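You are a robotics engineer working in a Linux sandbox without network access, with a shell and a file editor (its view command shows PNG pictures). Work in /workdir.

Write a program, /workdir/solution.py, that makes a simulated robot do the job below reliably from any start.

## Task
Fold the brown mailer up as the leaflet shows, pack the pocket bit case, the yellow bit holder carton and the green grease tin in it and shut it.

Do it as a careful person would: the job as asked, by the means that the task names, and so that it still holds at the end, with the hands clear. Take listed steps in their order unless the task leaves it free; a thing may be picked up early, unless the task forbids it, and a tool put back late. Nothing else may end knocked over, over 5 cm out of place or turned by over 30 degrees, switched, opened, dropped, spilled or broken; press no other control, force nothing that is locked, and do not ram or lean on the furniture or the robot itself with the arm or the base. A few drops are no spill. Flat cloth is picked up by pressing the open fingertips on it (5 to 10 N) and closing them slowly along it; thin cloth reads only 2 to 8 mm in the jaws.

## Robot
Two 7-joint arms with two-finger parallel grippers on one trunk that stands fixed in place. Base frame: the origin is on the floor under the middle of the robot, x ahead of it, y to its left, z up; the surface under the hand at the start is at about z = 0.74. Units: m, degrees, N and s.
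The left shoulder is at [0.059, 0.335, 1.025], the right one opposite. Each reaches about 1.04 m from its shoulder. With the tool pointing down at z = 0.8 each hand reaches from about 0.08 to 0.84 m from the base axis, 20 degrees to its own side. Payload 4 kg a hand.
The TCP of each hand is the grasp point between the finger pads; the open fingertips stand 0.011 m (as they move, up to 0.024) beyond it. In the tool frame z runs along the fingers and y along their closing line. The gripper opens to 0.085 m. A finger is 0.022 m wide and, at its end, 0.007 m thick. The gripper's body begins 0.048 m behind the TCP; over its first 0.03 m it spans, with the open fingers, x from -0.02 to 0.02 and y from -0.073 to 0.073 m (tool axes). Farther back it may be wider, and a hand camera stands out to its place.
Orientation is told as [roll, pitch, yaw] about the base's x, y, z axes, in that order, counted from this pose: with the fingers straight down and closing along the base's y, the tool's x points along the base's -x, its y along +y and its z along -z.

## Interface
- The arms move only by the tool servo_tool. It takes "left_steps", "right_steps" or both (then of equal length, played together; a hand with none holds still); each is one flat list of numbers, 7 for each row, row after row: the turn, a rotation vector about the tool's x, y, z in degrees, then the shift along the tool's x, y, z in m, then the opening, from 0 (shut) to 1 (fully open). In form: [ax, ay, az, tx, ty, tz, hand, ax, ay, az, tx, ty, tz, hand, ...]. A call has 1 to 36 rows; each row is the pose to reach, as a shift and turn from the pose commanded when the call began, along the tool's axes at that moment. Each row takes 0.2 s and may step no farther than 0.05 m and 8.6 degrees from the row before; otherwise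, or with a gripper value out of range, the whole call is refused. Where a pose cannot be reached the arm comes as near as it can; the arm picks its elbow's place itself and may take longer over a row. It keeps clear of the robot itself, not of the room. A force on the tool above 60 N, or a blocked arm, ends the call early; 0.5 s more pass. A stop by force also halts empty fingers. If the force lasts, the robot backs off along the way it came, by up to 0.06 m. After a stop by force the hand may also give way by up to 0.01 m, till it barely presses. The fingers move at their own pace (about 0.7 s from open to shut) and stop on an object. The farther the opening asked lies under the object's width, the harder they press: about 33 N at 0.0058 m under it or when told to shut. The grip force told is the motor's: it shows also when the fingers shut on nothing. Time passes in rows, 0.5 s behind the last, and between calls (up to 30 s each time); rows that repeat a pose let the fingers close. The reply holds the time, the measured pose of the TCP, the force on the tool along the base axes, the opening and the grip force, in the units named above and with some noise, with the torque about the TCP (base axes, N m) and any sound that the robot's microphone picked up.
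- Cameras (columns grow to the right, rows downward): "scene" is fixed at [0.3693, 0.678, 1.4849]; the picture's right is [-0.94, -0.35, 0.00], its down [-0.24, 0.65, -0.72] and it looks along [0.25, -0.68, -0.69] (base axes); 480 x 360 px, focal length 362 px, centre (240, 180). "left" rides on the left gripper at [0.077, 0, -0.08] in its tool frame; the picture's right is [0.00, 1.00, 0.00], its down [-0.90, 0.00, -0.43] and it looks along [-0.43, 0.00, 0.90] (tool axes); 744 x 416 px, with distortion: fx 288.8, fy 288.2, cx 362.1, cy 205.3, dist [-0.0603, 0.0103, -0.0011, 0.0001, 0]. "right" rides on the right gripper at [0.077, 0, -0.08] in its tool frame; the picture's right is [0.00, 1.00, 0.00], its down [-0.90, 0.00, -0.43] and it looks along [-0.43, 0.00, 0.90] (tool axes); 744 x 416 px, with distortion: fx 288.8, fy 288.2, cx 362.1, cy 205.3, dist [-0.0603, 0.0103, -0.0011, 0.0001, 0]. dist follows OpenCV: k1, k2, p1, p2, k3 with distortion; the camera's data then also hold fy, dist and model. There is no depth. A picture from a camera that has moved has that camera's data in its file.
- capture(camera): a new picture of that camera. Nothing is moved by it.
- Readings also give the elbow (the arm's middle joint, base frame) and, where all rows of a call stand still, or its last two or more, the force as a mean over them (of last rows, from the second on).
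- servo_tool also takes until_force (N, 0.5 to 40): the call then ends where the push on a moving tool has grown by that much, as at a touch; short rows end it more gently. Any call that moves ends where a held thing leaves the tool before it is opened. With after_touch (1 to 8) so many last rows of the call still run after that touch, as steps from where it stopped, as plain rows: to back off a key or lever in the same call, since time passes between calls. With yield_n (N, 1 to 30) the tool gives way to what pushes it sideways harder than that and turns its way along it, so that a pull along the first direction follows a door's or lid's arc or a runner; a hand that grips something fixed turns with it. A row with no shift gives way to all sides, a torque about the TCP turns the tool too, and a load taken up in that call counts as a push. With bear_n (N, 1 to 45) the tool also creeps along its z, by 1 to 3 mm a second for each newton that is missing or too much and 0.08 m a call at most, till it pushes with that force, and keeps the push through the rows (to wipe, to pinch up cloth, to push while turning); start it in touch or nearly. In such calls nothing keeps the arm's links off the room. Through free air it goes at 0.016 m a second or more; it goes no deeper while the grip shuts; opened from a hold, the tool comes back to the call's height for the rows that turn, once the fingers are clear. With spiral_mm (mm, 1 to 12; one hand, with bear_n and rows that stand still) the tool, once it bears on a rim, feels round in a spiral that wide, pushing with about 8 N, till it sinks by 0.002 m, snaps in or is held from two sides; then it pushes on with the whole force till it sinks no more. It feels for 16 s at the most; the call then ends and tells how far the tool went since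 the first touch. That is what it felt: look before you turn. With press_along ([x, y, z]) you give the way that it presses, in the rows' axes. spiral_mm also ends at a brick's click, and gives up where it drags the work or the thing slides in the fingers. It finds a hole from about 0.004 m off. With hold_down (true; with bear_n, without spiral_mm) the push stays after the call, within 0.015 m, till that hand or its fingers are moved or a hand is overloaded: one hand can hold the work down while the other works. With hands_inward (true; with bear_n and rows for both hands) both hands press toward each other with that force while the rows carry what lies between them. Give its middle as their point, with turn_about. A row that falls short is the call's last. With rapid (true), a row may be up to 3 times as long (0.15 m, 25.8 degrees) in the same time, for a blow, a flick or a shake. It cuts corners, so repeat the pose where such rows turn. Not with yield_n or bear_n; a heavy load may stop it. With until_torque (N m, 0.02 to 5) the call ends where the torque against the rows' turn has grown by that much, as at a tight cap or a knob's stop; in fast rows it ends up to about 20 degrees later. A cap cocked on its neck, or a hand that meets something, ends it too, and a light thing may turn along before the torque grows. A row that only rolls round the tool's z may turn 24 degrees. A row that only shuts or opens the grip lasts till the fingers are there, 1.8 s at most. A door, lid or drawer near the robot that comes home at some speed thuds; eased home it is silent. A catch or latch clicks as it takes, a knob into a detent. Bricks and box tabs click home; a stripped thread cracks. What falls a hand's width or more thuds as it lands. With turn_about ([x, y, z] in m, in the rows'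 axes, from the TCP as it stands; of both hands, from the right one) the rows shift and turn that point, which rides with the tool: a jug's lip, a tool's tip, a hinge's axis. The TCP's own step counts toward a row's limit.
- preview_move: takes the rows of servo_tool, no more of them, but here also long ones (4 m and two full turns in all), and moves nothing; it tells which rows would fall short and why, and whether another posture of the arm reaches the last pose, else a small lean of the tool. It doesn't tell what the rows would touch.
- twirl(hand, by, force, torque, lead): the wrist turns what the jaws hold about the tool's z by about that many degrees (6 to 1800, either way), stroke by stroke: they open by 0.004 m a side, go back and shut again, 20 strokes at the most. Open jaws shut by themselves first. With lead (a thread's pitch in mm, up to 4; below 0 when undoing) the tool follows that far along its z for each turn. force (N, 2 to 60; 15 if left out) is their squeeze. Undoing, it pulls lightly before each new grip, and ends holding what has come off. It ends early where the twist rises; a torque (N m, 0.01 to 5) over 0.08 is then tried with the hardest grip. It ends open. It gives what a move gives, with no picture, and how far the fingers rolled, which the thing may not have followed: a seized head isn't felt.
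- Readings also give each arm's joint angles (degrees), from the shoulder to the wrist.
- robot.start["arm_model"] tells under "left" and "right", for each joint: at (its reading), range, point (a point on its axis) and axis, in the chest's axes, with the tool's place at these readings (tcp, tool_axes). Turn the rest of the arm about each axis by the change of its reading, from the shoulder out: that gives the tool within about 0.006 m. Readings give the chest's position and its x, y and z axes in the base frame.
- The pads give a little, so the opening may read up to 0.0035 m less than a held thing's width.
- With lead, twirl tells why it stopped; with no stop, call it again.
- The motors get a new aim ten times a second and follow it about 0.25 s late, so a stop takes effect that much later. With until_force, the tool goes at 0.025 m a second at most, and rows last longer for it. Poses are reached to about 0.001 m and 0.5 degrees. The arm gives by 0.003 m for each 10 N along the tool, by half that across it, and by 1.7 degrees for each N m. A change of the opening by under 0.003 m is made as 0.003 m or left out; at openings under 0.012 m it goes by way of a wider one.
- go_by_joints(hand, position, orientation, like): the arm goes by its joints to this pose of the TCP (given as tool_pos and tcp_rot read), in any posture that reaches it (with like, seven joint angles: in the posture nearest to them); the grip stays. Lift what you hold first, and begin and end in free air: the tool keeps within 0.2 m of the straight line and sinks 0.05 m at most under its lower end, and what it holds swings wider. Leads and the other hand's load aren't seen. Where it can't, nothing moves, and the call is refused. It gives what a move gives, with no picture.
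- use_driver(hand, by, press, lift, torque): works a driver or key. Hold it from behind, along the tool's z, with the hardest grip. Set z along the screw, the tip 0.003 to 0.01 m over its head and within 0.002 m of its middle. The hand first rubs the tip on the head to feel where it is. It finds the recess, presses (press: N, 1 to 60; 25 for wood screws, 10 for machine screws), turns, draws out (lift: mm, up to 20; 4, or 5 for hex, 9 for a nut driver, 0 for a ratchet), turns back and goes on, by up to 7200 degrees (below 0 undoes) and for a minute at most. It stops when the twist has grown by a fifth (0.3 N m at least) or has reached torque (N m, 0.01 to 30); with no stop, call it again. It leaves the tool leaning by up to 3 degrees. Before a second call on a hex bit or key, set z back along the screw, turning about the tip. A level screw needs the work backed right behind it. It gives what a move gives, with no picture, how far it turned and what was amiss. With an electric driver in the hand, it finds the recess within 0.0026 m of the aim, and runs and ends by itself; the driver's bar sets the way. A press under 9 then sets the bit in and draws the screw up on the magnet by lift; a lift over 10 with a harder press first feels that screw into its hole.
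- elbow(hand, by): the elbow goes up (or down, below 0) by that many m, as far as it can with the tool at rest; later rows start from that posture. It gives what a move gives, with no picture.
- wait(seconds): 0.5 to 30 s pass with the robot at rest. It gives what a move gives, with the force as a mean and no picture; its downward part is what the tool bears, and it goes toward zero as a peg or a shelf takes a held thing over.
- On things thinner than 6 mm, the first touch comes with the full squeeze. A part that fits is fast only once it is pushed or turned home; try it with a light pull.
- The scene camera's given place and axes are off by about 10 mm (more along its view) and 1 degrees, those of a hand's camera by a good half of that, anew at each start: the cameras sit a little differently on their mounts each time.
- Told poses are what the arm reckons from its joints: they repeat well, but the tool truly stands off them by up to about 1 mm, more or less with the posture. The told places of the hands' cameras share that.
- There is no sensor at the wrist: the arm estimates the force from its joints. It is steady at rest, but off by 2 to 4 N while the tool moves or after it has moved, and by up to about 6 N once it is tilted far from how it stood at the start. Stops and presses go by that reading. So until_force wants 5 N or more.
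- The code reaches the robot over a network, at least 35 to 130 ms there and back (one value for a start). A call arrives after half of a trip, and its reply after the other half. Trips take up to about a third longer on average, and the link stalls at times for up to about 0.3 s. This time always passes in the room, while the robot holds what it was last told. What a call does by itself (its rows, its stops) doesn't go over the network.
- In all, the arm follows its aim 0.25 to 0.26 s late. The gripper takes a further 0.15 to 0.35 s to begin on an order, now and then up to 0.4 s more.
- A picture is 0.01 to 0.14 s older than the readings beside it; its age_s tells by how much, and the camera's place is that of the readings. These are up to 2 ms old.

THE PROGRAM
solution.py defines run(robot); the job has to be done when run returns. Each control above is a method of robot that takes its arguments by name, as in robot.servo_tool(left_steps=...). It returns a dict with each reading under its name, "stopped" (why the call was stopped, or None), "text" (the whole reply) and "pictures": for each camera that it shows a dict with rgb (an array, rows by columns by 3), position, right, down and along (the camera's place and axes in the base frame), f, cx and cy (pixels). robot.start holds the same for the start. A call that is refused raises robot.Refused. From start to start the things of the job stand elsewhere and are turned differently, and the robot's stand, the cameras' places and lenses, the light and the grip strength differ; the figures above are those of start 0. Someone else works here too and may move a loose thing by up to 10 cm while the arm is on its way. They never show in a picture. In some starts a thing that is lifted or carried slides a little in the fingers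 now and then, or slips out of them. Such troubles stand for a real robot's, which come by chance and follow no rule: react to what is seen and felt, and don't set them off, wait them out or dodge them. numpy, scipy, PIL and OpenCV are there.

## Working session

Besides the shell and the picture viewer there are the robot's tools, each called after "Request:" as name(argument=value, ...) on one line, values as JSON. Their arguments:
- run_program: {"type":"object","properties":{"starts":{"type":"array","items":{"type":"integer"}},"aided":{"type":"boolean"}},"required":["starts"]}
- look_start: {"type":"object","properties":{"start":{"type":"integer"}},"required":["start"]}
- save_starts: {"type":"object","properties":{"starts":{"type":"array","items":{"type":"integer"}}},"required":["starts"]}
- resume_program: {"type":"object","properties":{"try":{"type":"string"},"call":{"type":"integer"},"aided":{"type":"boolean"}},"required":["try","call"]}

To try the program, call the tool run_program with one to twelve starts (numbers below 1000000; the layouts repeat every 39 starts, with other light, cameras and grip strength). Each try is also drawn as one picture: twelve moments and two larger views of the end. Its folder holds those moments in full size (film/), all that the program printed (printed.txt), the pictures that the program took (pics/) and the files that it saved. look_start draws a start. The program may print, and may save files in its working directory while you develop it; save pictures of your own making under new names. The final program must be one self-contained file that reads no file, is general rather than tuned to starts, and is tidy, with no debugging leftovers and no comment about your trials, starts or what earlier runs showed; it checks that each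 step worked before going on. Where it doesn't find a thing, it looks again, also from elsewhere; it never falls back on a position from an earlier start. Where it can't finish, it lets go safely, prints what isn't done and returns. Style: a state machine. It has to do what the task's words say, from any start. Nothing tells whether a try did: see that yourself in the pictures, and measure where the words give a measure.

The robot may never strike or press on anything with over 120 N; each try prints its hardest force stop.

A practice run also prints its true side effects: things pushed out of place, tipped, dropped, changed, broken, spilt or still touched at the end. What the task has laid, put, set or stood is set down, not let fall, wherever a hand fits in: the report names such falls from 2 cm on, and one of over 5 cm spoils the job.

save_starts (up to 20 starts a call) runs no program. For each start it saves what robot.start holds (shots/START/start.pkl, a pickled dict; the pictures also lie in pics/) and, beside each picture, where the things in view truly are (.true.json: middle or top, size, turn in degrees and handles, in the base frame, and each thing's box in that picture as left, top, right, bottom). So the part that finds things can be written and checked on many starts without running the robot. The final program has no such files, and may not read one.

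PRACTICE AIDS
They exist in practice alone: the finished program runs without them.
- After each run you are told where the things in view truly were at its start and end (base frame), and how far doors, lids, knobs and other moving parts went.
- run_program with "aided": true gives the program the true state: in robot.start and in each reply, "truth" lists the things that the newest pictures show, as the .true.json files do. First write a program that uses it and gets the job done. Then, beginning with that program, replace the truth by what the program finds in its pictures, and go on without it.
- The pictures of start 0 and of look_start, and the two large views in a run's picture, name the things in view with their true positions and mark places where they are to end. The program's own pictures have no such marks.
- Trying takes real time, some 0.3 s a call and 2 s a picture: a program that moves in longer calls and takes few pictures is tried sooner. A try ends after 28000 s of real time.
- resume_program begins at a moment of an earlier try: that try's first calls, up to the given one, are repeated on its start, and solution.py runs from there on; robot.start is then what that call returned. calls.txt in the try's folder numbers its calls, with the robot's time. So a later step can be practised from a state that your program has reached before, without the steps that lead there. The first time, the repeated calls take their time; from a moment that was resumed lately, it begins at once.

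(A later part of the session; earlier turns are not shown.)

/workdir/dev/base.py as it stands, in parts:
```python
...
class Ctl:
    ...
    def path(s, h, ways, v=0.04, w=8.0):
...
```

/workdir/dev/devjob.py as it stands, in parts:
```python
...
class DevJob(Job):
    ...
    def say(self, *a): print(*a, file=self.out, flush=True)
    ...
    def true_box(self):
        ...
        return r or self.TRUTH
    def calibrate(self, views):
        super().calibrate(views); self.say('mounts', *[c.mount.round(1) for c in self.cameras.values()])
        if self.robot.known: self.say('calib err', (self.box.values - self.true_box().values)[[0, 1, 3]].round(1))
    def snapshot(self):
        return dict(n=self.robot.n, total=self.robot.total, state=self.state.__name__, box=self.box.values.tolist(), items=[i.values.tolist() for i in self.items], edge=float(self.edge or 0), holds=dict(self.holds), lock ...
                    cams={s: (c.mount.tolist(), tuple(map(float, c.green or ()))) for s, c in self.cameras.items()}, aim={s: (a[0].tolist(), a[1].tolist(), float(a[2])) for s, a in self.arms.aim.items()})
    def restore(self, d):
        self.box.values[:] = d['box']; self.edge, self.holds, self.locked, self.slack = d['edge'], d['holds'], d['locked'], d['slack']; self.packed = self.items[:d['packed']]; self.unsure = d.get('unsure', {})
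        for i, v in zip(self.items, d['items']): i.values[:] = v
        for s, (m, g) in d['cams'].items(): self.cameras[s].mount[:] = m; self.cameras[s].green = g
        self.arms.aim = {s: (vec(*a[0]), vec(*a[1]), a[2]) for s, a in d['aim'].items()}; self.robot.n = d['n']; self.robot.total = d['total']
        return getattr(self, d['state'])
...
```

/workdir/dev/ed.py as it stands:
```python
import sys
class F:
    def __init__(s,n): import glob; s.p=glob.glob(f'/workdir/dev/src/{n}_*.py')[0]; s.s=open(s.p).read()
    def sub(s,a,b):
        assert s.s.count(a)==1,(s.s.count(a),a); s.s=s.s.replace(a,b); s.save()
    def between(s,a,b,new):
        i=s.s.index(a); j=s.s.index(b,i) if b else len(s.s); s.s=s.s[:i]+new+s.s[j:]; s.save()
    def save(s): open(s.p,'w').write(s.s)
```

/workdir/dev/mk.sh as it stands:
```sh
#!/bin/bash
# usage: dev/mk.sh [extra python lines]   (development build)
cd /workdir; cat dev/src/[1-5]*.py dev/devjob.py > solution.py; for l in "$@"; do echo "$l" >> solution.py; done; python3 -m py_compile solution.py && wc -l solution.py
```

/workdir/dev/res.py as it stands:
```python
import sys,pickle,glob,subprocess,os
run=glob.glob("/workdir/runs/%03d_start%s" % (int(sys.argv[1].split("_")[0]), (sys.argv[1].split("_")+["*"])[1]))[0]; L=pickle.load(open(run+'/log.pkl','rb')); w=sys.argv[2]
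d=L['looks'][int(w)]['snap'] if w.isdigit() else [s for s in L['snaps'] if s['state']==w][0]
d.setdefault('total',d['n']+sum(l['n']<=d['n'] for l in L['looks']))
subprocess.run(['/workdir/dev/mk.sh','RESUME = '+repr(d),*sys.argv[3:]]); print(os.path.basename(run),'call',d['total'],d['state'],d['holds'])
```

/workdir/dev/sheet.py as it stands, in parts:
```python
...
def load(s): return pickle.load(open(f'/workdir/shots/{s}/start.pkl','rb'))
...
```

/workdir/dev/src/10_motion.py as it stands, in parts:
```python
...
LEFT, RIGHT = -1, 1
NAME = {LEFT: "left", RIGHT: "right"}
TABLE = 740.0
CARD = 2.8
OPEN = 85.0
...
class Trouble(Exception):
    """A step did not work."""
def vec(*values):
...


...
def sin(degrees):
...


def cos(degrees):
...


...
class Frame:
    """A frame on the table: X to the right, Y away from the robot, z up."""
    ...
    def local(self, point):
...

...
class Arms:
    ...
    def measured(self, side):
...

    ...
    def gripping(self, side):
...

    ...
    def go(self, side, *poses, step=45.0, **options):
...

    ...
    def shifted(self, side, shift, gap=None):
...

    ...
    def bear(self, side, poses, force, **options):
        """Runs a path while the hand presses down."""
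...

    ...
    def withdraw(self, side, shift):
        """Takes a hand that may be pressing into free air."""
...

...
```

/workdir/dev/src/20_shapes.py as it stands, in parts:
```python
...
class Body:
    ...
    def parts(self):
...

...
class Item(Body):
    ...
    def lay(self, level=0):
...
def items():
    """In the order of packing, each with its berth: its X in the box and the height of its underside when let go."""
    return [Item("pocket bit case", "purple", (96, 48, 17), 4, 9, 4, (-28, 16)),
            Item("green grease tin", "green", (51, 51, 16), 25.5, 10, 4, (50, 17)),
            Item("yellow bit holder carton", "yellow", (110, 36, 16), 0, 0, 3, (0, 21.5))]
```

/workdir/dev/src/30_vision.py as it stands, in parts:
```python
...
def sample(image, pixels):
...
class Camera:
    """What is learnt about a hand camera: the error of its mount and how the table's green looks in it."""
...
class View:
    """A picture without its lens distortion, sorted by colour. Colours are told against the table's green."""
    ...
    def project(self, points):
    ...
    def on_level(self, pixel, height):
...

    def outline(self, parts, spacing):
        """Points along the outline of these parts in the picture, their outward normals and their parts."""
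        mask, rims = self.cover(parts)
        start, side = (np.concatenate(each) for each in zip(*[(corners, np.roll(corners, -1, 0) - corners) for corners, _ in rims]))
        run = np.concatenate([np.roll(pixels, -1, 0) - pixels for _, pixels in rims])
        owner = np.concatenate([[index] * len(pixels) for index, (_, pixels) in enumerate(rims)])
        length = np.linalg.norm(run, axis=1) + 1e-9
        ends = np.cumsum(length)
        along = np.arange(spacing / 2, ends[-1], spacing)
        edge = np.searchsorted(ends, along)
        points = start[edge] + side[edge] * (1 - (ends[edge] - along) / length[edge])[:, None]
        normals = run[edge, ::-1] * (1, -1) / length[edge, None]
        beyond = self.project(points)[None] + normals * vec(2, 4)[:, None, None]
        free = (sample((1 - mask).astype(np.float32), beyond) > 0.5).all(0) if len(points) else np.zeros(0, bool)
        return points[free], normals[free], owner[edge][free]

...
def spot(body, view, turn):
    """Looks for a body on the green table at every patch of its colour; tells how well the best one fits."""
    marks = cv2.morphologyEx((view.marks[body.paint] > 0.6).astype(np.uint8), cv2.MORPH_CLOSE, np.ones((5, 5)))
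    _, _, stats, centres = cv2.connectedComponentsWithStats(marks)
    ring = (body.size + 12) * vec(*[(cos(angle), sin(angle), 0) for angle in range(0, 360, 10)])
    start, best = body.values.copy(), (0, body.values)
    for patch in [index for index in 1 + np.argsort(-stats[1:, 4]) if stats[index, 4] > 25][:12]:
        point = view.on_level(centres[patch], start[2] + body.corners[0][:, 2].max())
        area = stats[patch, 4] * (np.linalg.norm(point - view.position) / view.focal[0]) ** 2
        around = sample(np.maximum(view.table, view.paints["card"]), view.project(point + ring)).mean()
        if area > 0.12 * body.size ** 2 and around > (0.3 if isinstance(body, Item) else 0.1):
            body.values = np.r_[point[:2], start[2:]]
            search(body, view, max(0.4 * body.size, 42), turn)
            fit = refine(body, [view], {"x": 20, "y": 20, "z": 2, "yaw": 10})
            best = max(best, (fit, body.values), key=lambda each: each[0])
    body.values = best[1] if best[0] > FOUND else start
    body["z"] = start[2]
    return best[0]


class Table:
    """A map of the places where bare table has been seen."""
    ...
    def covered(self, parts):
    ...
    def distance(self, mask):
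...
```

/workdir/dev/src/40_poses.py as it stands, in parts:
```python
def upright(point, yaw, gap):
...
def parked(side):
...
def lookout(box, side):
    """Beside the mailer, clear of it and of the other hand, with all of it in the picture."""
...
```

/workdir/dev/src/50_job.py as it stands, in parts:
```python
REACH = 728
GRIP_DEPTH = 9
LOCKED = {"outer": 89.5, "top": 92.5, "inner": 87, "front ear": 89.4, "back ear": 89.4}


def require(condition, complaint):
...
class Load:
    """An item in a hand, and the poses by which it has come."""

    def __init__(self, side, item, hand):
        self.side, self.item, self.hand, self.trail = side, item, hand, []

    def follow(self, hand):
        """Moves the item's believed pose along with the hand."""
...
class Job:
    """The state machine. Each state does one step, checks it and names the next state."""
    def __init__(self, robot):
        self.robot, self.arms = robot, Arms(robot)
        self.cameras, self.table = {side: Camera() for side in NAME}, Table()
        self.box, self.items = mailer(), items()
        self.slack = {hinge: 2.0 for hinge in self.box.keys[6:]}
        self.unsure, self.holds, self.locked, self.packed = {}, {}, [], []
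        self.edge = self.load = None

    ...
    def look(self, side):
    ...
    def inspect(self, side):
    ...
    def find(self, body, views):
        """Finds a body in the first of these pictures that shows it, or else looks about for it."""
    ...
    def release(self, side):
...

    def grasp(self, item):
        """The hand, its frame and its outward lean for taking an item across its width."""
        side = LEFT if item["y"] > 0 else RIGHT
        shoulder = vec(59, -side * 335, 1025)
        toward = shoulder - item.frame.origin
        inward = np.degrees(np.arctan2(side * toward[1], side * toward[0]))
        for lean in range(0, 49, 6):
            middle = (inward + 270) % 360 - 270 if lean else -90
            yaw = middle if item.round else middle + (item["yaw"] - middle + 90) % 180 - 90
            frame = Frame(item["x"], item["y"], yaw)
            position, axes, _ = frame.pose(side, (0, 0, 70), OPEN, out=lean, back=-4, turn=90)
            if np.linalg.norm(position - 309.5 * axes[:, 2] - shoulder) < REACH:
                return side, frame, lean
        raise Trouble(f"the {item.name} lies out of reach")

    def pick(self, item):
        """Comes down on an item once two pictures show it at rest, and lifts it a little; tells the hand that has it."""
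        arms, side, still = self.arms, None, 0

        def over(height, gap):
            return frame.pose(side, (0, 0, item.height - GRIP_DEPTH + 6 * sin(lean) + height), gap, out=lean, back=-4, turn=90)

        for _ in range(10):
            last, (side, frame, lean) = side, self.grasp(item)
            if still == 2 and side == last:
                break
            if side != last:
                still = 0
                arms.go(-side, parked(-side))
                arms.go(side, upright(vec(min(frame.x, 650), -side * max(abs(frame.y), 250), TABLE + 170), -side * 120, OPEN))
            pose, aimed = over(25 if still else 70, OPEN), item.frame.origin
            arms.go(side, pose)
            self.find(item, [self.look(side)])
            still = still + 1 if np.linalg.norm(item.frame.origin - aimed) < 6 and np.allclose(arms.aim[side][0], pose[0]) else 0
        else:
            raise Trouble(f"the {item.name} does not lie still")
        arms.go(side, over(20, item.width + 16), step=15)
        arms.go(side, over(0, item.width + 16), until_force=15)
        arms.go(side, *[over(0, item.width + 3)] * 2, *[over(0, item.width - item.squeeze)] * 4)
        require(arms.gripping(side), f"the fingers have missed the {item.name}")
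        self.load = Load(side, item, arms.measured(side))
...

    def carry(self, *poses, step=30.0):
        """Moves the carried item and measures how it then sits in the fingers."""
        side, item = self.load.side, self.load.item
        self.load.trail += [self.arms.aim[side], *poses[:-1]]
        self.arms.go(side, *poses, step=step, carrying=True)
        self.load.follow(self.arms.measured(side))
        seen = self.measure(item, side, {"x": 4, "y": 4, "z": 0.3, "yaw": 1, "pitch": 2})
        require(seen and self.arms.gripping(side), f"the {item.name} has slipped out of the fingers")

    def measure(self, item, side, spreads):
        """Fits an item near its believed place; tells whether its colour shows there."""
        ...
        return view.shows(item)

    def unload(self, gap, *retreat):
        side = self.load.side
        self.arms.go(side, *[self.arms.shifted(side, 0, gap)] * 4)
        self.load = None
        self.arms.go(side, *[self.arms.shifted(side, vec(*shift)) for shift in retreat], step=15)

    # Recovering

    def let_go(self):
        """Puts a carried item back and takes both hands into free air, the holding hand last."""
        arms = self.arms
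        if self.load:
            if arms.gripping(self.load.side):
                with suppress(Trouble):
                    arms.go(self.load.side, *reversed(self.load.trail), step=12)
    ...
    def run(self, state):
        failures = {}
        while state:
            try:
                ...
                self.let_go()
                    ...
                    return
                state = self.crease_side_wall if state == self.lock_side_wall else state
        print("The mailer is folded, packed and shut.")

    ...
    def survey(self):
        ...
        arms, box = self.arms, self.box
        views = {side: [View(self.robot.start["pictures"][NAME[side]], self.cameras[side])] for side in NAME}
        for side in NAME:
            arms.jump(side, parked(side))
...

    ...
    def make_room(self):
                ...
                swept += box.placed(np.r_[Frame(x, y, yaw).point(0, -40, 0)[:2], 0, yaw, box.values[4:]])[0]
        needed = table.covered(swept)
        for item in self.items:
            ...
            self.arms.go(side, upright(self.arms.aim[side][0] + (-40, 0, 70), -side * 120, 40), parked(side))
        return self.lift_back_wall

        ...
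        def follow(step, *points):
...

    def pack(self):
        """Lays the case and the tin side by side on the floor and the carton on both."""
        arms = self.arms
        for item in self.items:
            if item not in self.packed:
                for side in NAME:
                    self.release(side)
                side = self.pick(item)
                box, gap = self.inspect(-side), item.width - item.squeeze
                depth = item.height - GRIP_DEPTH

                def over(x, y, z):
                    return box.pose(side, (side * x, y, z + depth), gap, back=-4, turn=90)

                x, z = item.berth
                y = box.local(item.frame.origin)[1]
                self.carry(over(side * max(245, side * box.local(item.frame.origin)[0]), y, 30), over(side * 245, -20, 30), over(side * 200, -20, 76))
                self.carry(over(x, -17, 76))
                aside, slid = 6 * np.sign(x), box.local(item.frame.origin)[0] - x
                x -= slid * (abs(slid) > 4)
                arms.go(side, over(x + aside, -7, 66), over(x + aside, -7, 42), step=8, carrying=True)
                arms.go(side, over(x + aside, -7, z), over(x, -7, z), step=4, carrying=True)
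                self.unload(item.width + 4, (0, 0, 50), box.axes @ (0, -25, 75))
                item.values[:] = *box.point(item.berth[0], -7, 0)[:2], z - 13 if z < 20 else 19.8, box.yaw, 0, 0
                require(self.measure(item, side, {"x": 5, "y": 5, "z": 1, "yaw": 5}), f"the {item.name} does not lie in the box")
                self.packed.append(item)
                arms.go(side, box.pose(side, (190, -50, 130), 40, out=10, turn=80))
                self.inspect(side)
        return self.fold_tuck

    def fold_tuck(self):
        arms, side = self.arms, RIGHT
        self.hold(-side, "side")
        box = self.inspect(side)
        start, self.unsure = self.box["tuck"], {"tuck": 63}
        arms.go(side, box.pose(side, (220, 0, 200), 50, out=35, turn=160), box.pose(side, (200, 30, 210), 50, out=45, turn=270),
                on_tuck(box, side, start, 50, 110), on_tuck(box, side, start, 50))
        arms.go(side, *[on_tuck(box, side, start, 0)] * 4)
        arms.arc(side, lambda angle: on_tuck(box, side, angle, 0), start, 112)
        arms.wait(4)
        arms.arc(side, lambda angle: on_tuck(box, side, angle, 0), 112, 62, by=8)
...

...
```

```bash
cd /workdir; for r in 052_start4 053_start4 054_start4; do echo == $r; grep -n -B3 -A4 "TROUBLE" runs/$r/log.txt | cut -c1-230; done; cat dev/calls.py; cat dev/x6.py
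```

```text
== 052_start4
19-#20 n49 find yellow at [ 609. -330.    8.] tilt 0 err [-2.  -2.7  0. ] -0.1 pitch -0.0 
20-#21 n50 find yellow at [ 609. -330.    8.] tilt 0 err [-0.8 -1.2  0. ] 0.1 pitch -0.0 
21-#22 n54 measure True yellow at [ 608. -329.   33.] tilt 0 err [-0.1 -0.7 -0. ] 0.2 pitch -1.0 
22:!! TROUBLE n 55 stopped in row 7 (right hand): the held thing left the tool; the commanded pose is now the measured one ['<lambda>:1267', '_carry_test:1260', 'carry:790', 'go:133', 'play:130']
23-== <lambda> n 65 t 130.6 edge 400.0
24-#23 n68 find yellow at [ 605. -330.    8.] tilt 0 err [-1.2 -2.4  0. ] -0.0 pitch -0.0 
25-#24 n69 find yellow at [ 605. -330.    8.] tilt 0 err [-1.2 -2.2  0. ] -0.1 pitch -0.0 
26-#25 n70 find yellow at [ 605. -330.    8.] tilt 0 err [-0.4 -1.2  0. ] 0.0 pitch -0.0 
--
35-#34 n129 <lambda> l  at 460 0 -81 err -2.4 -0.6 -1.4 |
36-#35 n137 <lambda> l  at 460 0 -81 err -0.3 -0.2 -0.4 |
37-#36 n144 <lambda> l  at 459 0 -82 err -1.9 -0.2 -0.2 |
38:!! TROUBLE n 144 the mailer does not slide into place ['<lambda>:1267', '_carry_test:1266', 'drag:729']
39-== <lambda> n 154 t 293.1 edge 400.0
40-#37 n161 <lambda> l  at 458 1 -82 err -1.5 -0.8 -0.1 |
41-#38 n168 <lambda> l  at 458 0 -82 err -1.4 -0.1 -0.1 |
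42-#39 n176 <lambda> l  at 457 0 -82 err -1.2 -0.6 -0.1 |
== 053_start4
== 054_start4
55-#47 n212 find purple at [462. 356.   8.] tilt 0 err [-0.4  0.   0.5] 0.0 pitch -0.0 
56-#48 n216 measure True purple at [462. 356.  35.] tilt 0 err [-0.4 -0.4 -1.4] -0.2 pitch -1.0 
57-#49 n217 pack r  at 504 9 -89 err 0.4 -0.6 -0.3 |
58:!! TROUBLE n 218 stopped in row 10 (left hand): the held thing left the tool; the commanded pose is now the measured one ['pack:1075', 'carry:790', 'go:133', 'play:130']
59-== pack n 228 t 507.2 edge 400.0
60-#50 n231 find purple at [472. 311.   8.] tilt 0 err [ 0.9 -0.6  0.5] 0.3 pitch -0.0 
61-#51 n232 find purple at [472. 311.   8.] tilt 0 err [0.9 0.9 0.5] 0.3 pitch -0.0 
62-#52 n233 find purple at [472. 311.   8.] tilt 0 err [0.7 0.2 0.5] 0.3 pitch -0.0 
import sys,pickle,glob,numpy as np
sys.path.insert(0,'/workdir/dev')
exec(open('/workdir/dev/vis.py').read())
exec(open('/workdir/dev/devjob.py').read().split('EDGES')[0])
run=glob.glob("/workdir/runs/%03d_start%s" % (int(sys.argv[1].split("_")[0]), (sys.argv[1].split("_")+["*"])[1]))[0]; L=pickle.load(open(run+'/log.pkl','rb'))
lo,hi=int(sys.argv[2]),int(sys.argv[3]); mode=sys.argv[4] if len(sys.argv)>4 else ''
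last={}
for c in L['calls']:
    r=c['reply']; k=c['known']; m=k.get('brown mailer'); f=Frame(m['centre'][0]*1000,m['centre'][1]*1000,m['yaw']) if m else Frame(0,0,0)
    ang={short(v):round(k['brown mailer '+n]['now']) for n,v in SHORT.items() if 'brown mailer '+n in k}
    ch=' '.join(f'{a}{v}' for a,v in ang.items() if abs(v-last.get(a,0))>1); last.update({a:v for a,v in ang.items() if abs(v-last.get(a,0))>1})
    if not lo<=c['n']<=hi: continue
    s=f"{c['n']} t{r['t']:.0f} {c['where'][-1].split(':')[0][:5]}:{c['where'][-1].split(':')[1]} "
    for h in c['hands']:
        R=rot('xyz',r[h+'_tcp_rot'])@DOWN; g=min(85,1000*r[h+'_width']); tip=f.local(1000*vec(*r[h+'_tool_pos'])+R[:,2]*tip_depth(g))
        s+=f"{h[0]}{tip.round().astype(int).tolist()} g{g:.1f} F{(vec(*r[h+'_force'])@f.axes).round().astype(int).tolist()} "
        if 'j' in mode: s+=f"q{np.round(r[h+'_joint angles']).astype(int).tolist()} e{r[h+'_elbow'][2]:.2f} "
    if m: s+=f"m {f.x:.0f} {f.y:.0f} {f.yaw:.0f} t{m['tilt']} {ch}"
    for w in ('right','left'):
        if w[0].upper() in mode:
            o,t,i=(k[f'brown mailer {w} {p}']['now'] for p in ('outer wall','wall top','inner wall'))
            s+=f" [{o:.1f} {t:.1f} {i:.1f} tab {98.3+58*cos(o)+6.8*cos(o+t)+58.4*cos(o+t+i):.1f} {1.4+58*sin(o)+6.8*sin(o+t)+58.4*sin(o+t+i):.1f}]"
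    for l in r['text'].split('\n'):
        if 'heard' in l or 'reach' in l or 'stopped' in l: s+=' !'+l[:70]
    print(s.replace(', ',' '))
def _carry_test(self):
    """dev: carry every item about as in packing and put it back"""
    for item in self.items[getattr(self, 'tested', 0):]:
        side = self.pick(item); a = self.arms
        self.carry(a.shifted(side, vec(0, 0, 5)), a.shifted(side, vec(-30, 0, 50)), step=4)
        self.carry(a.shifted(side, vec(0, -side * 60, 0)), a.aim[side], step=10)
        a.go(side, *reversed(self.load.trail[1:]), step=20, carrying=True); a.go(side, self.load.trail[0], step=6, carrying=True)
        self.load.follow(a.measured(side)); item.lay()
        self.unload(item.width + 14, (0, 0, 70))
        a.go(side, upright(a.aim[side][0] + (-40, 0, 70), -side * 120, 40), parked(side)); self.tested = getattr(self, 'tested', 0) + 1
    self.drag(self.edge + 38, 7, 6)
Job.lift_back_wall = lambda self: _carry_test(self)
```

```bash
cd /workdir
cat > /tmp/e.py <<'EOF'
import sys; sys.path.insert(0,'/workdir/dev')
from ed import F
j=F(30)
j.sub('''    def outline(self, parts, spacing):''','''    def patches(self, body):
        """The middles of the larger patches of the body's colour, on the level of its top."""
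        marks = cv2.morphologyEx((self.marks[body.paint] > 0.6).astype(np.uint8), cv2.MORPH_CLOSE, np.ones((5, 5)))
        _, _, stats, centres = cv2.connectedComponentsWithStats(marks)
        points = [(self.on_level(centres[patch], body["z"] + body.corners[0][:, 2].max()), stats[patch, 4])
                  for patch in 1 + np.argsort(-stats[1:, 4])[:12] if stats[patch, 4] > 25]
        return [point for point, area in points if area * (np.linalg.norm(point - self.position) / self.focal[0]) ** 2 > 0.12 * body.size ** 2]

    def outline(self, parts, spacing):''')
j.between('''    marks = cv2.morphologyEx((view.marks[body.paint] > 0.6)''','''            body.values = np.r_[point[:2], start[2:]]''','''    ring = (body.size + 12) * vec(*[(cos(angle), sin(angle), 0) for angle in range(0, 360, 10)])
    start, best = body.values.copy(), (0, body.values)
    for point in view.patches(body):
        if sample(np.maximum(view.table, view.paints["card"]), view.project(point + ring)).mean() > (0.3 if isinstance(body, Item) else 0.1):
''')
j=F(50)
j.sub('''    def __init__(self, side, item, hand):
        self.side, self.item, self.hand, self.trail = side, item, hand, []''','''    def __init__(self, side, item, hand, lean):
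        self.side, self.item, self.hand, self.lean, self.trail = side, item, hand, lean, []''')
j.sub('''        self.cameras, self.table = {side: Camera() for side in NAME}, Table()
''','')
j.sub("self.edge = self.load = None","self.cameras = self.table = self.edge = self.needed = self.load = None")
j.between('''    def grasp(self, item):''','''    def carry(self, *poses''','''    def grasp(self, item):
        """The hand, its frame and its outward lean for taking an item across its width.

        Far out the hand leans, and comes askew so that the closing fingers turn the item."""
        side = LEFT if item["y"] > 0 else RIGHT
        shoulder = vec(59, -side * 335, 1025)
        toward = shoulder - item.frame.origin
        inward = np.degrees(np.arctan2(side * toward[1], side * toward[0]))
        for lean in range(0, 55, 6):
            middle, askew = (inward + 270) % 360 - 270 if lean else -90, 90 if item.round else max(lean - 24, 0)
            off = (item["yaw"] - middle + 90) % 180 - 90
            frame = Frame(item["x"], item["y"], middle + off - np.clip(off, -askew, askew))
            position, axes, _ = frame.pose(side, (0, 0, 70), OPEN, out=lean, back=-4, turn=90)
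            if np.linalg.norm(position - 309.5 * axes[:, 2] - shoulder) < REACH:
                return side, frame, lean
        raise Trouble(f"the {item.name} lies out of reach")

    def pick(self, item):
        """Comes down on an item once two pictures show it at rest, and lifts it a little."""
        arms, side, still = self.arms, None, 0

        def over(height, gap):
            return frame.pose(side, (0, 0, item.height - GRIP_DEPTH + 6 * sin(lean) + height), gap, out=lean, back=-4, turn=90)

        for _ in range(10):
            last, (side, frame, lean) = side, self.grasp(item)
            if still == 2 and side == last:
                break
            if side != last:
                still = 0
                arms.go(-side, parked(-side))
                arms.go(side, upright(vec(min(frame.x, 650), -side * max(abs(frame.y), 250), TABLE + 170), -side * 120, OPEN))
            pose, aimed = over(25 if still else 70, OPEN), item.frame.origin
            arms.go(side, pose)
            self.find(item, [self.look(side)])
            still = still + 1 if np.linalg.norm(item.frame.origin - aimed) < 6 and np.allclose(arms.aim[side][0], pose[0]) else 0
        else:
            raise Trouble(f"the {item.name} does not lie still")
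        wide = OPEN if lean > 24 else item.width + 16
        arms.go(side, over(20, wide), step=15)
        arms.go(side, over(0, wide), until_force=15)
        arms.go(side, *[over(0, item.width + 3)] * 2, *[over(0, item.width - item.squeeze)] * 4)
        require(arms.gripping(side), f"the fingers have missed the {item.name}")
        item["yaw"] = frame.yaw
        self.load = Load(side, item, arms.measured(side), lean)
        self.carry(over(25, item.width - item.squeeze), step=12)

''')
j.sub('''    # Recovering
''','''    def set_aside(self):
        """Sets the carried item down on bare table, out of the way of the folding and in reach of an upright hand."""
        arms, table, side, item = self.arms, self.table, self.load.side, self.load.item
        taken = self.needed | table.covered([other.parts()[0] for other in self.items if other is not item])
        free = table.bare | (table.distance(table.covered(item.parts())) < 12)
        span = np.linalg.norm(table.cells[..., :2] - (59, -side * 335), axis=-1)
        merit = np.minimum(table.distance(taken | (1 - free)), item.size + 30) - 0.03 * np.linalg.norm(table.cells - item.frame.origin, axis=-1)
        merit[(span > 685) | (span < 290 + 310 * sin(self.load.lean)) | (-side * table.cells[..., 1] < 200)] = -np.inf
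        self.carry(arms.shifted(side, table.cells.reshape(-1, 3)[merit.argmax()] - item.frame.origin + (0, 0, 0 * item["z"])))
        arms.go(side, arms.shifted(side, vec(0, 0, 1.5 - item["z"])), step=6)
        item.lay()
        self.unload(item.width + 14, (0, 0, 70))
        arms.go(side, upright(arms.aim[side][0] + (-40, 0, 70), -side * 120, 40), parked(side))

    def nudge(self, side, start, goal):
        """Presses shut fingertips on an item in or beside the box and slides it along; both places are in the box's frame."""
        arms, box = self.arms, self.box.frame
        x = np.clip(start[0], -66, 66) if abs(start[0]) < 95 else side * max(abs(start[0]), 122)
        arms.go(side, *[box.pose(side, (side * x, y, z), 0, back=np.interp(y, [-15, 26], [0, -24]), turn=90)
                        for y, z in ((-40, 170), (start[1], 110), (start[1], 64))], step=25)
        arms.bear(side, [arms.aim[side]] * 22, 9)
        arms.bear(side, [arms.shifted(side, box.axes @ np.r_[goal - start, 0] * part) for part in np.linspace(0.2, 1, 5)], 9)
        arms.withdraw(side, -110 * arms.aim[side][1][:, 2])

    # Recovering
'''.replace(' + (0, 0, 0 * item["z"])',''))
j.sub('''        failures = {}
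''','''        failures, instead = {}, {self.lock_side_wall: self.crease_side_wall, self.pack: self.seek_item}
''')
j.sub("state = self.crease_side_wall if state == self.lock_side_wall else state","state = instead.get(state, state)")
j.sub('''        views = {side: [View(self.robot.start["pictures"][NAME[side]], self.cameras[side])] for side in NAME}
''','''        self.cameras, self.table = {side: Camera() for side in NAME}, Table()
        views = {side: [self.look(side)] for side in NAME}
''')
j.between('''        needed = table.covered(swept)''','''        return self.lift_back_wall''','''        self.needed = table.covered(swept)
        for item in self.items:
            if table.distance(self.needed)[table.covered(item.parts()) > 0].min(initial=np.inf) <= 8 or self.grasp(item)[2]:
                self.pick(item)
                self.set_aside()
''')
j.between('''    def pack(self):''','''    def fold_tuck(self):''','''    def pack(self):
        """Lays the next item in: the case and the tin side by side on the floor, the carton on both."""
        if len(self.packed) == len(self.items):
            return self.fold_tuck
        arms, item = self.arms, self.items[len(self.packed)]
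        for side in NAME:
            self.release(side)
        self.pick(item)
        if self.load.lean:
            self.set_aside()
            return self.pack
        side = self.load.side
        box = self.inspect(-side)

        def over(x, y, z):
            return box.pose(side, (side * x, y, z + item.height - GRIP_DEPTH), item.width - item.squeeze, back=-4, turn=90)

        x, y, _ = box.local(item.frame.origin)
        self.carry(over(side * max(245, side * x), y, 30), over(side * 245, -20, 30), over(side * 200, -20, 76))
        x, level = item.berth
        self.carry(over(x, -17, 76))
        aside, slid, z = 6 * np.sign(x), box.local(item.frame.origin)[0] - x, max(level + 1.7, 17)
        x -= slid * (abs(slid) > 4)
        arms.go(side, over(x + aside, BERTH_Y, 66), over(x + aside, BERTH_Y, 42), step=8, carrying=True)
        arms.go(side, over(x + aside, BERTH_Y, z), over(x, BERTH_Y, z), step=4, carrying=True)
        self.unload(item.width + 4, (0, 0, 50), box.axes @ (0, -25, 75))
        item.values[:] = *box.point(item.berth[0], BERTH_Y, 0)[:2], level, box.yaw, 0, 0
        require(self.measure(item, side, {"x": 5, "y": 5, "z": 1, "yaw": 5}), f"the {item.name} does not lie in the box")
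        self.packed.append(item)
        arms.go(side, box.pose(side, (190, -50, 130), 40, out=10, turn=80))
        self.inspect(side)
        return self.pack

    def seek_item(self):
        """Looks where an item has come down; slides it to its berth if that is in the box, and away if close beside the box."""
        if len(self.packed) == len(self.items):
            return self.fold_tuck
        item = self.items[len(self.packed)]
        side, berth = LEFT if item["y"] > 0 else RIGHT, vec(item.berth[0], BERTH_Y)
        for tolerance in (5, 6, 8, 12, 18):
            box = self.inspect(side)
            self.arms.go(side, box.pose(side, (130, -30, 190), OPEN, turn=20), box.pose(side, (60, 10, 170), OPEN, turn=5))
            item.lay(item.berth[1])
            points = self.look(side).patches(item)
            self.arms.go(side, box.pose(side, (60, -40, 190), 40, turn=30))
            place = next((place for place in (box.local(point)[:2] for point in points) if (np.abs(place) < (190, 130)).all()), None)
            if place is None:
                self.arms.go(side, lookout(box, side), parked(side))
                item.lay()
                return self.pack
            item.values[:2] = box.point(*place, 0)[:2]
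            if (np.abs(place - berth) < (tolerance, 2 * tolerance)).all():
                self.packed.append(item)
                self.inspect(side)
                return self.pack
            goal = berth if abs(place[0]) < 95 else vec(side * 225, -20)
            self.nudge(side, place, goal)
            item.values[:2] = box.point(*goal, 0)[:2]
        raise Trouble(f"the {item.name} does not slide into place")

''')
j.sub("GRIP_DEPTH = 9\n","GRIP_DEPTH = 9\nBERTH_Y = -7\n")
j=F(20)
j.sub('''"""In the order of packing, each with its berth: its X in the box and the height of its underside when let go."""''','''"""In the order of packing, each with its berth: its X in the box and the level that it lies on."""''')
j.sub("(-28, 16)","(-28, CARD)"); j.sub("(50, 17)","(50, CARD)"); j.sub("(0, 21.5)","(0, CARD + 17)")
EOF
python3 /tmp/e.py; grep -n "shift = table.cells\|merit.argmax" dev/src/50_job.py; cat runs/054_start21/log.txt | grep -n "==" 
```

```text
228:        self.carry(arms.shifted(side, table.cells.reshape(-1, 3)[merit.argmax()] - item.frame.origin))
1:== survey n 0 t 0.0 edge None
7:== make_room n 16 t 53.9 edge 400.0
8:== lift_back_wall n 16 t 53.9 edge 400.0
12:== crease_back_wall n 42 t 107.9 edge 400.0
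14:== fold_front_wall n 51 t 139.1 edge 400.0
16:== fold_ears n 62 t 178.4 edge 400.0
27:== lift_flaps n 101 t 269.1 edge 400.0
33:== crease_side_wall n 120 t 309.1 edge 400.0
37:== lock_side_wall n 136 t 347.3 edge 400.0
40:== crease_side_wall n 151 t 379.1 edge 400.0
44:== lock_side_wall n 166 t 416.8 edge 400.0
47:== pack n 182 t 450.0 edge 400.0
73:== fold_tuck n 237 t 561.7 edge 400.0
77:== fold_wings n 250 t 601.7 edge 400.0
83:== shut_lid n 269 t 652.4 edge 400.0
```

```bash
cd /workdir; python3 - <<'EOF'
s=open('dev/devjob.py').read()
s=s.replace("for s, c in self.cameras.items()}, aim","for s, c in (self.cameras or {}).items()}, aim")
s=s.replace("        for s, (m, g) in d['cams'].items()","        self.cameras, self.table = {s: Camera() for s in NAME}, Table(); c = self.table.cells\n        self.table.bare[(c[..., 0] > d['edge'] + 10) & (c[..., 0] < 850) & (abs(c[..., 1]) < 480)] = 1; self.needed = np.uint8((abs(c[..., 1]) < 200) & (c[..., 0] < 800))\n        for s, (m, g) in d['cams'].items()")
s=s.replace("    def calibrate(self, views):","""    def nudge(self, side, start, goal):
        def where():
            i = self.items[len(self.packed)]; m = self.robot.known[i.name]; b = self.true_box().frame
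            return f"{b.local(1000 * vec(*m['centre'])).round()} yaw {(m['yaw'] - b.yaw + 90) % 180 - 90:.0f} tilt {m['tilt']}"
        a = where() if self.robot.known else ''; super().nudge(side, start, goal)
        self.say(f'#{len(self.looks) - 1} n{self.robot.n} nudge', start.round(), '->', goal, 'true', a, '->', where() if self.robot.known else '')
    def calibrate(self, views):""")
open('dev/devjob.py','w').write(s)
EOF
cat > dev/x7.py <<'EOF'
_carry = Job.carry
def _dropping(self, *poses, step=30.0):
    """dev: let the item go at a given X on its way over the wall"""
    item, side, a, box = self.load.item, self.load.side, self.arms, self.box.frame
    if len(poses) == 1 and abs(box.local(poses[0][0])[0]) < 60 and DROP.get(item.paint):
        x = side * DROP[item.paint].pop(0); p = box.local(a.aim[side][0])
        a.go(side, a.shifted(side, box.axes @ (x - p[0], 0, 0)), step=30)
        a.go(side, *[a.shifted(side, 0, item.width + 6)] * 5); self.load.follow(a.measured(side))
        self.look(side); m = self.robot.known[item.name]; b = self.true_box().frame
        self.say('DROP', item.paint, x, b.local(1000 * vec(*m['centre'])).round(), f"yaw {(m['yaw'] - b.yaw + 90) % 180 - 90:.0f} tilt", m['tilt'])
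        raise Trouble('dropped')
    _carry(self, *poses, step=step)
Job.carry = _dropping
EOF
python3 dev/res.py 54_21 pack "$(cat dev/x7.py)" "DROP={'purple':[115,75],'green':[110,80],'yellow':[115,75]}" "STOP='fold_tuck'"
```

```text
1337 solution.py
054_start21 call 222 pack {1: 'side'}
```

Request:
resume_program(try="054_start21", call=222, aided=true)

```text
start 21: the program ran to its end; ended at 791 s after 199 calls; force stops 0; side effects: mb grease was dropped, not set down; pocket bit case was let fall 4 cm into its place; green grease tin was let fall 6 cm into its place; picture: runs/055_start21/film.png
truly, at the start (base frame, m): brown mailer middle [0.56, -0.155, 0.741], turned -55.0 degrees; pocket bit case middle [0.636, 0.235, 0.748], turned 68.0 degrees; brown mailer inside top [0.563, -0.153, 0.743], turned -55.0 degrees; yellow bit holder carton middle [0.498, -0.438, 0.748], turned 19.0 degrees; green grease tin middle [0.679, -0.448, 0.748], turned 48.0 degrees; brown mailer left inner wall middle [0.449, 0.001, 0.741], turned to -0.0 degrees (shut 90.0, open 0.0); orange stubby screwdriver middle [0.529, -0.605, 0.753], turned 7.0 degrees; brown mailer left wall top middle [0.467, -0.025, 0.741], turned to -0.0 degrees (shut 90.0, open 0.0); brown mailer left front ear middle [0.427, -0.105, 0.741], turned to -0.0 degrees (shut 90.0, open 0.0); brown mailer left outer wall middle [0.486, -0.051, 0.741], turned to -0.0 degrees (shut 90.0, open 0.0); blue screwdriver middle [0.67, -0.615, 0.753], turned 88.0 degrees; brown mailer left back ear middle [0.556, -0.014, 0.741], turned to 0.0 degrees (shut 90.0, open 0.0); green stubby screwdriver middle [0.526, -0.725, 0.753], turned -5.0 degrees; red screwdriver middle [0.675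, -0.68, 0.753], turned 94.0 degrees; brown mailer front wall middle [0.494, -0.201, 0.741], turned to 0.0 degrees (shut 90.0, open 0.0); yellow screwdriver middle [0.675, -0.745, 0.753], turned 91.0 degrees
truly, at the end (base frame, m): brown mailer middle [0.506, 0.007, 0.741], turned -90.0 degrees; yellow bit holder carton middle [0.498, -0.438, 0.748], turned 19.0 degrees; green grease tin middle [0.495, -0.182, 0.748], turned 27.0 degrees; orange stubby screwdriver middle [0.529, -0.605, 0.753], turned 7.0 degrees; brown mailer right lid wing middle [0.56, -0.101, 0.85], turned to 0.0 degrees (shut 90.0, open 0.0); brown mailer right wall top middle [0.506, -0.088, 0.799], turned to 93.6 degrees (shut 90.0, open 0.0); brown mailer right outer wall middle [0.506, -0.091, 0.771], turned to 89.5 degrees (shut 90.0, open 0.0); brown mailer right inner wall middle [0.506, -0.084, 0.771], turned to 85.7 degrees (shut 90.0, open 0.0); blue screwdriver middle [0.67, -0.615, 0.753], turned 88.0 degrees; brown mailer tuck flap middle [0.562, 0.008, 0.925], turned to 1.2 degrees (shut 90.0, open 0.0); brown mailer lid middle [0.56, 0.008, 0.849], turned to -1.5 degrees (shut 90.0, open 0.0); red screwdriver middle [0.675, -0.68, 0.753], turned 94.0 degrees; brown mailer back wall middle [0.558, 0.008, 0.771], turned to 89.2 degrees (shut 90.0, open 0.0)
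truly, parts that move: brown mailer left inner wall turns from 90 (shut) to 0 (open) degrees: -0 at the start, -0 to 109.4 on the way, 84.5 at the end; brown mailer left wall top turns from 90 (shut) to 0 (open) degrees: -0 at the start, -0.1 to 98.9 on the way, 94.8 at the end; brown mailer left front ear turns from 90 (shut) to 0 (open) degrees: -0 at the start, -68 to 149.2 on the way, 89.4 at the end; brown mailer left outer wall turns from 90 (shut) to 0 (open) degrees: -0 at the start, -0 to 90.4 on the way, 89.5 at the end; brown mailer left back ear turns from 90 (shut) to 0 (open) degrees: 0 at the start, -1.2 to 139.3 on the way, 89.4 at the end; brown mailer front wall turns from 90 (shut) to 0 (open) degrees: 0 at the start, -1.7 to 157.8 on the way, 89.4 at the end; brown mailer right front ear turns from 90 (shut) to 0 (open) degrees: -0 at the start, -68 to 145.6 on the way, 89.4 at the end; brown mailer right inner wall turns from 90 (shut) to 0 (open) degrees: -0 at the start, -0 to 109.2 on the way, 85.7 at the end
n 198 pack: dropped
n 232 pack: dropped
n 286 pack: dropped
n 323 pack: the green grease tin is not to be seen
Not done: pack and the steps after it.
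cpu 5
```

```bash
cd /workdir; cut -c1-200 runs/055_start21/log.txt; python3 - <<'EOF'
import pickle
L=pickle.load(open('/workdir/runs/055_start21/log.pkl','rb'))['looks']
print([(i,l['by']) for i,l in enumerate(L) if l['by'] in('seek_item','_dropping')])
EOF
```

```text
== pack n 182 t 450.1 edge 400.0
#0 n188 find purple at [636. 235.   8.] tilt 0 err [-1.  -0.8  0.5] -0.1 pitch -0.0 
#1 n189 find purple at [636. 235.   8.] tilt 0 err [ 0.2 -0.5  0.5] 0.4 pitch -0.0 
#2 n190 find purple at [636. 235.   8.] tilt 0 err [ 0.2 -0.1  0.5] 0.4 pitch -0.0 
#3 n194 measure True purple at [635. 235.  35.] tilt 0 err [ 0.3 -0.6 -1.3] 0.3 pitch -1.4 
#4 n195 pack r  at 503 0 -89 err 1.0 -0.4 -0.2 |
#5 n196 measure True purple at [480. 199.  86.] tilt 0 err [ 0.1 -0.3 -1.9] 0.7 pitch -1.1 
DROP purple -115 [-155.   -8.    8.] yaw 0 tilt 0
!! TROUBLE n 198 dropped ['pack:1107', '_dropping:1333']
== seek_item n 208 t 500.6 edge 400.0
#7 n209 seek_item l  at 504 -3 -89 err 0.4 -0.6 0.4 |
#8 n215 nudge [-156.  -16.] -> [-225.  -20.] true [-155.   -8.    8.] yaw 0 tilt 0 -> [-223.  -14.    8.] yaw 0 tilt 0
#9 n216 seek_item l  at 504 -3 -89 err 0.3 -0.7 0.3 |
== pack n 219 t 531.2 edge 400.0
#11 n222 find purple at [486. 220.   8.] tilt 0 err [0.1 0.1 0.5] 0.1 pitch -0.0 
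#12 n223 find purple at [486. 220.   8.] tilt 0 err [0.3 0.2 0.5] 0.1 pitch -0.0 
#13 n224 find purple at [486. 220.   8.] tilt 0 err [0.2 0.8 0.5] 0.1 pitch -0.0 
#14 n228 measure True purple at [486. 220.  34.] tilt 0 err [-0.8 -0.5  0.1] -0.0 pitch -1.8 
#15 n229 pack r  at 504 -3 -89 err 0.3 -0.4 -0.5 |
#16 n230 measure True purple at [482. 196.  85.] tilt 0 err [-0.6 -1.  -0.3] 0.5 pitch -1.8 
DROP purple -75 [-59. -17.  42.] yaw 0 tilt 43
!! TROUBLE n 232 dropped ['pack:1107', '_dropping:1333']
== seek_item n 242 t 570.7 edge 400.0
#18 n243 seek_item l  at 504 -3 -89 err 0.8 -0.7 0.3 |
#19 n249 nudge [-79. -13.] -> [-28.  -7.] true [-59. -17.  42.] yaw 0 tilt 43 -> [-54. -16.  40.] yaw 0 tilt 40
#20 n250 seek_item l  at 503 2 -90 err 0.7 -0.1 0.5 |
#21 n256 nudge [-71. -13.] -> [-28.  -7.] true [-54. -16.  40.] yaw 0 tilt 40 -> [-48. -17.  38.] yaw 0 tilt 36
#22 n257 seek_item l  at 504 6 -90 err 0.2 -0.3 0.5 |
#23 n263 nudge [-62. -14.] -> [-28.  -7.] true [-48. -17.  38.] yaw 0 tilt 36 -> [-5. -8. 11.] yaw 0 tilt 0
#24 n264 seek_item l  at 505 6 -90 err 0.6 -0.6 0.5 |
#25 n270 nudge [ -6. -14.] -> [-28.  -7.] true [-5. -8. 11.] yaw 0 tilt 0 -> [-26.  -3.  11.] yaw 0 tilt 0
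#26 n271 seek_item l  at 506 7 -90 err 0.1 0.1 0.6 |
#28 n274 seek_item l  at 506 7 -90 err 0.2 -0.2 0.6 |
== pack n 274 t 656.1 edge 400.0
#29 n277 find green at [ 679. -448.    8.] tilt 0 err [ 0.5 -0.   0. ] 0.0 pitch -0.0 
#30 n278 find green at [ 679. -448.    8.] tilt 0 err [ 0.4 -0.5  0. ] 0.0 pitch 0.0 
#31 n282 measure True green at [ 678. -447.   34.] tilt 0 err [ 0.7 -1.6 -1. ] 0.0 pitch -0.2 
#32 n283 pack l  at 506 7 -90 err 0.5 -0.5 0.5 |
#33 n284 measure True green at [ 486. -193.   84.] tilt 0 err [ 0.4 -1.1 -1. ] 0.0 pitch 0.6 
DROP green 110 [189. -11.   8.] yaw -63 tilt 180
!! TROUBLE n 286 dropped ['pack:1107', '_dropping:1333']
== seek_item n 296 t 697.9 edge 400.0
#35 n297 seek_item r  at 506 7 -90 err 0.4 -0.3 -0.3 |
== pack n 300 t 707.9 edge 400.0
!! TROUBLE n 323 the green grease tin is not to be seen ['pack:1094', 'pick:788', 'find:1270', 'find:675', 'require:611']
[(6, '_dropping'), (8, 'seek_item'), (10, 'seek_item'), (17, '_dropping'), (19, 'seek_item'), (21, 'seek_item'), (23, 'seek_item'), (25, 'seek_item'), (27, 'seek_item'), (34, '_dropping'), (36, 'seek_item')]
```

```bash
cd /workdir; python3 dev/show.py 55 6 8 17 19 34 36
```

```text
(no output)
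```

View /tmp/m.png

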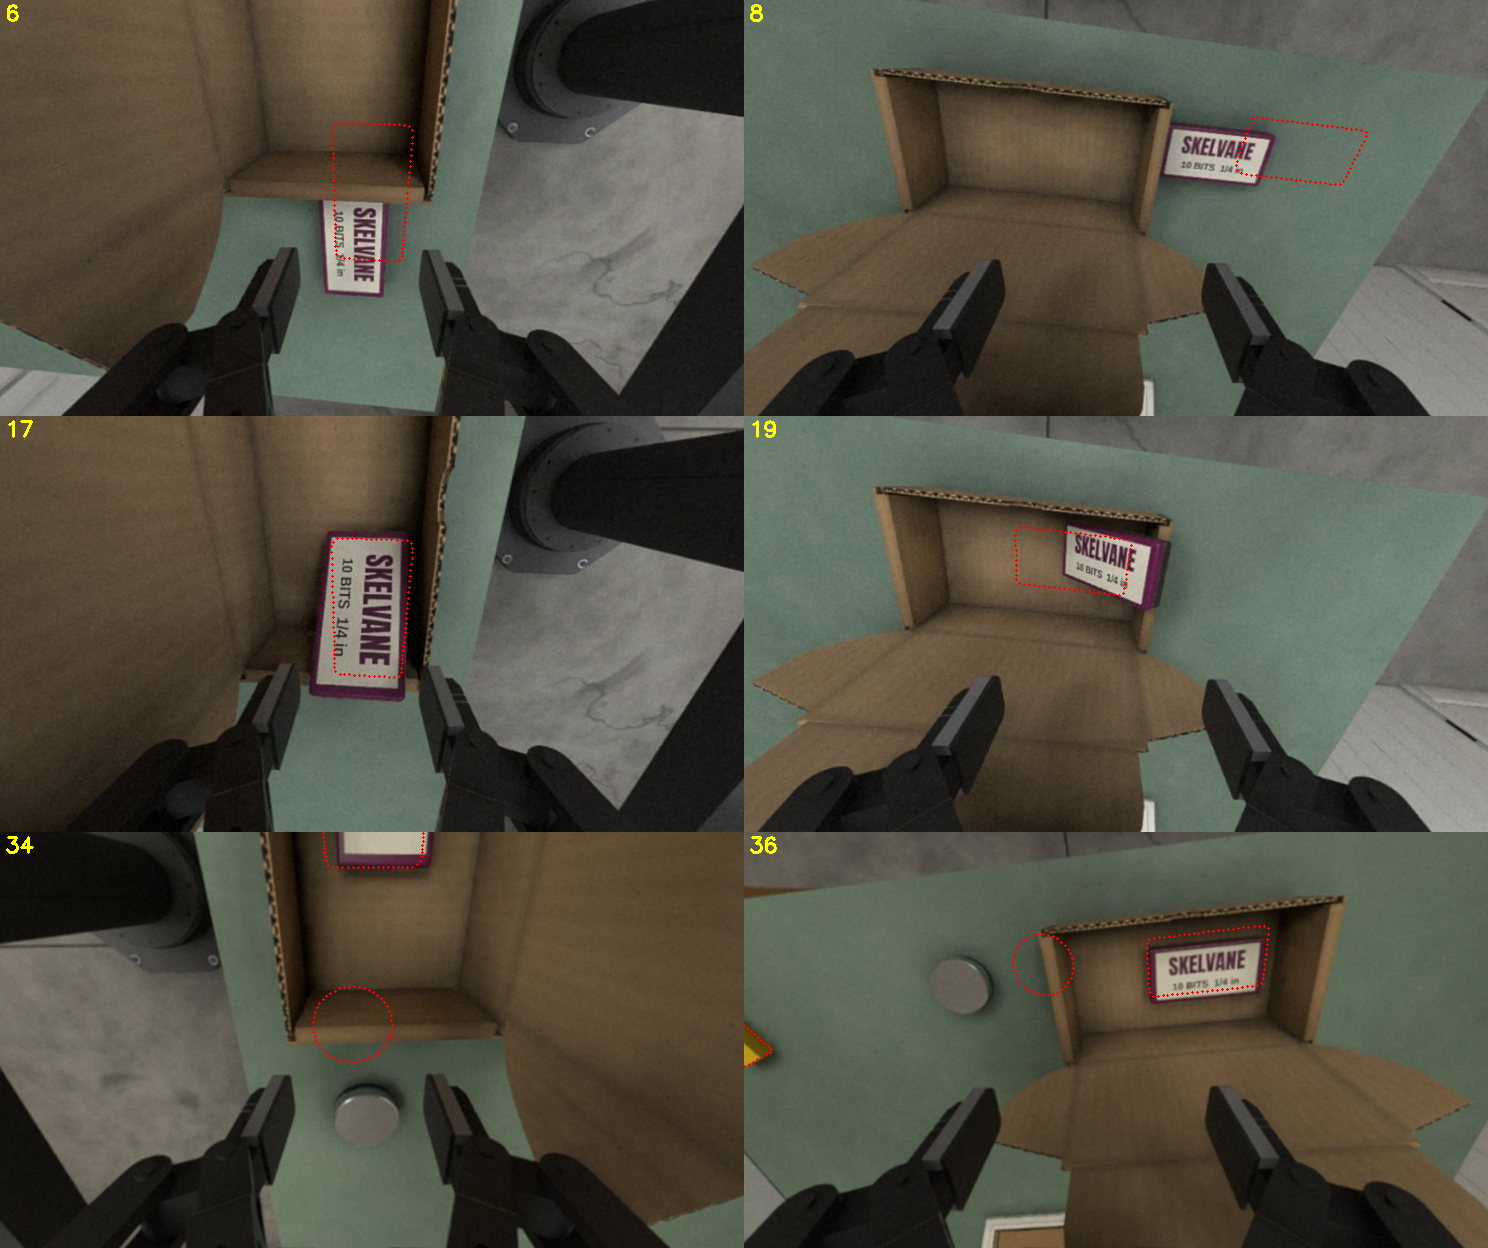

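```bash
cd /workdir; cat > /tmp/e.py <<'EOF'
import sys; sys.path.insert(0,'/workdir/dev')
from ed import F
j=F(50)
j.sub("for part in np.linspace(0.2, 1, 5)], 9)","for part in np.linspace(0, 1, 15)], 9)")
j.sub("for tolerance in (5, 6, 8, 12, 18):","for tolerance in (5, 5, 6, 8, 12, 18):")
EOF
python3 /tmp/e.py; python3 dev/res.py 55_21 29 "$(cat dev/x7.py)" "DROP={'green':[68],'yellow':[115,75]}" "STOP='fold_tuck'"
```

```text
1337 solution.py
055_start21 call 346 pack {}
```

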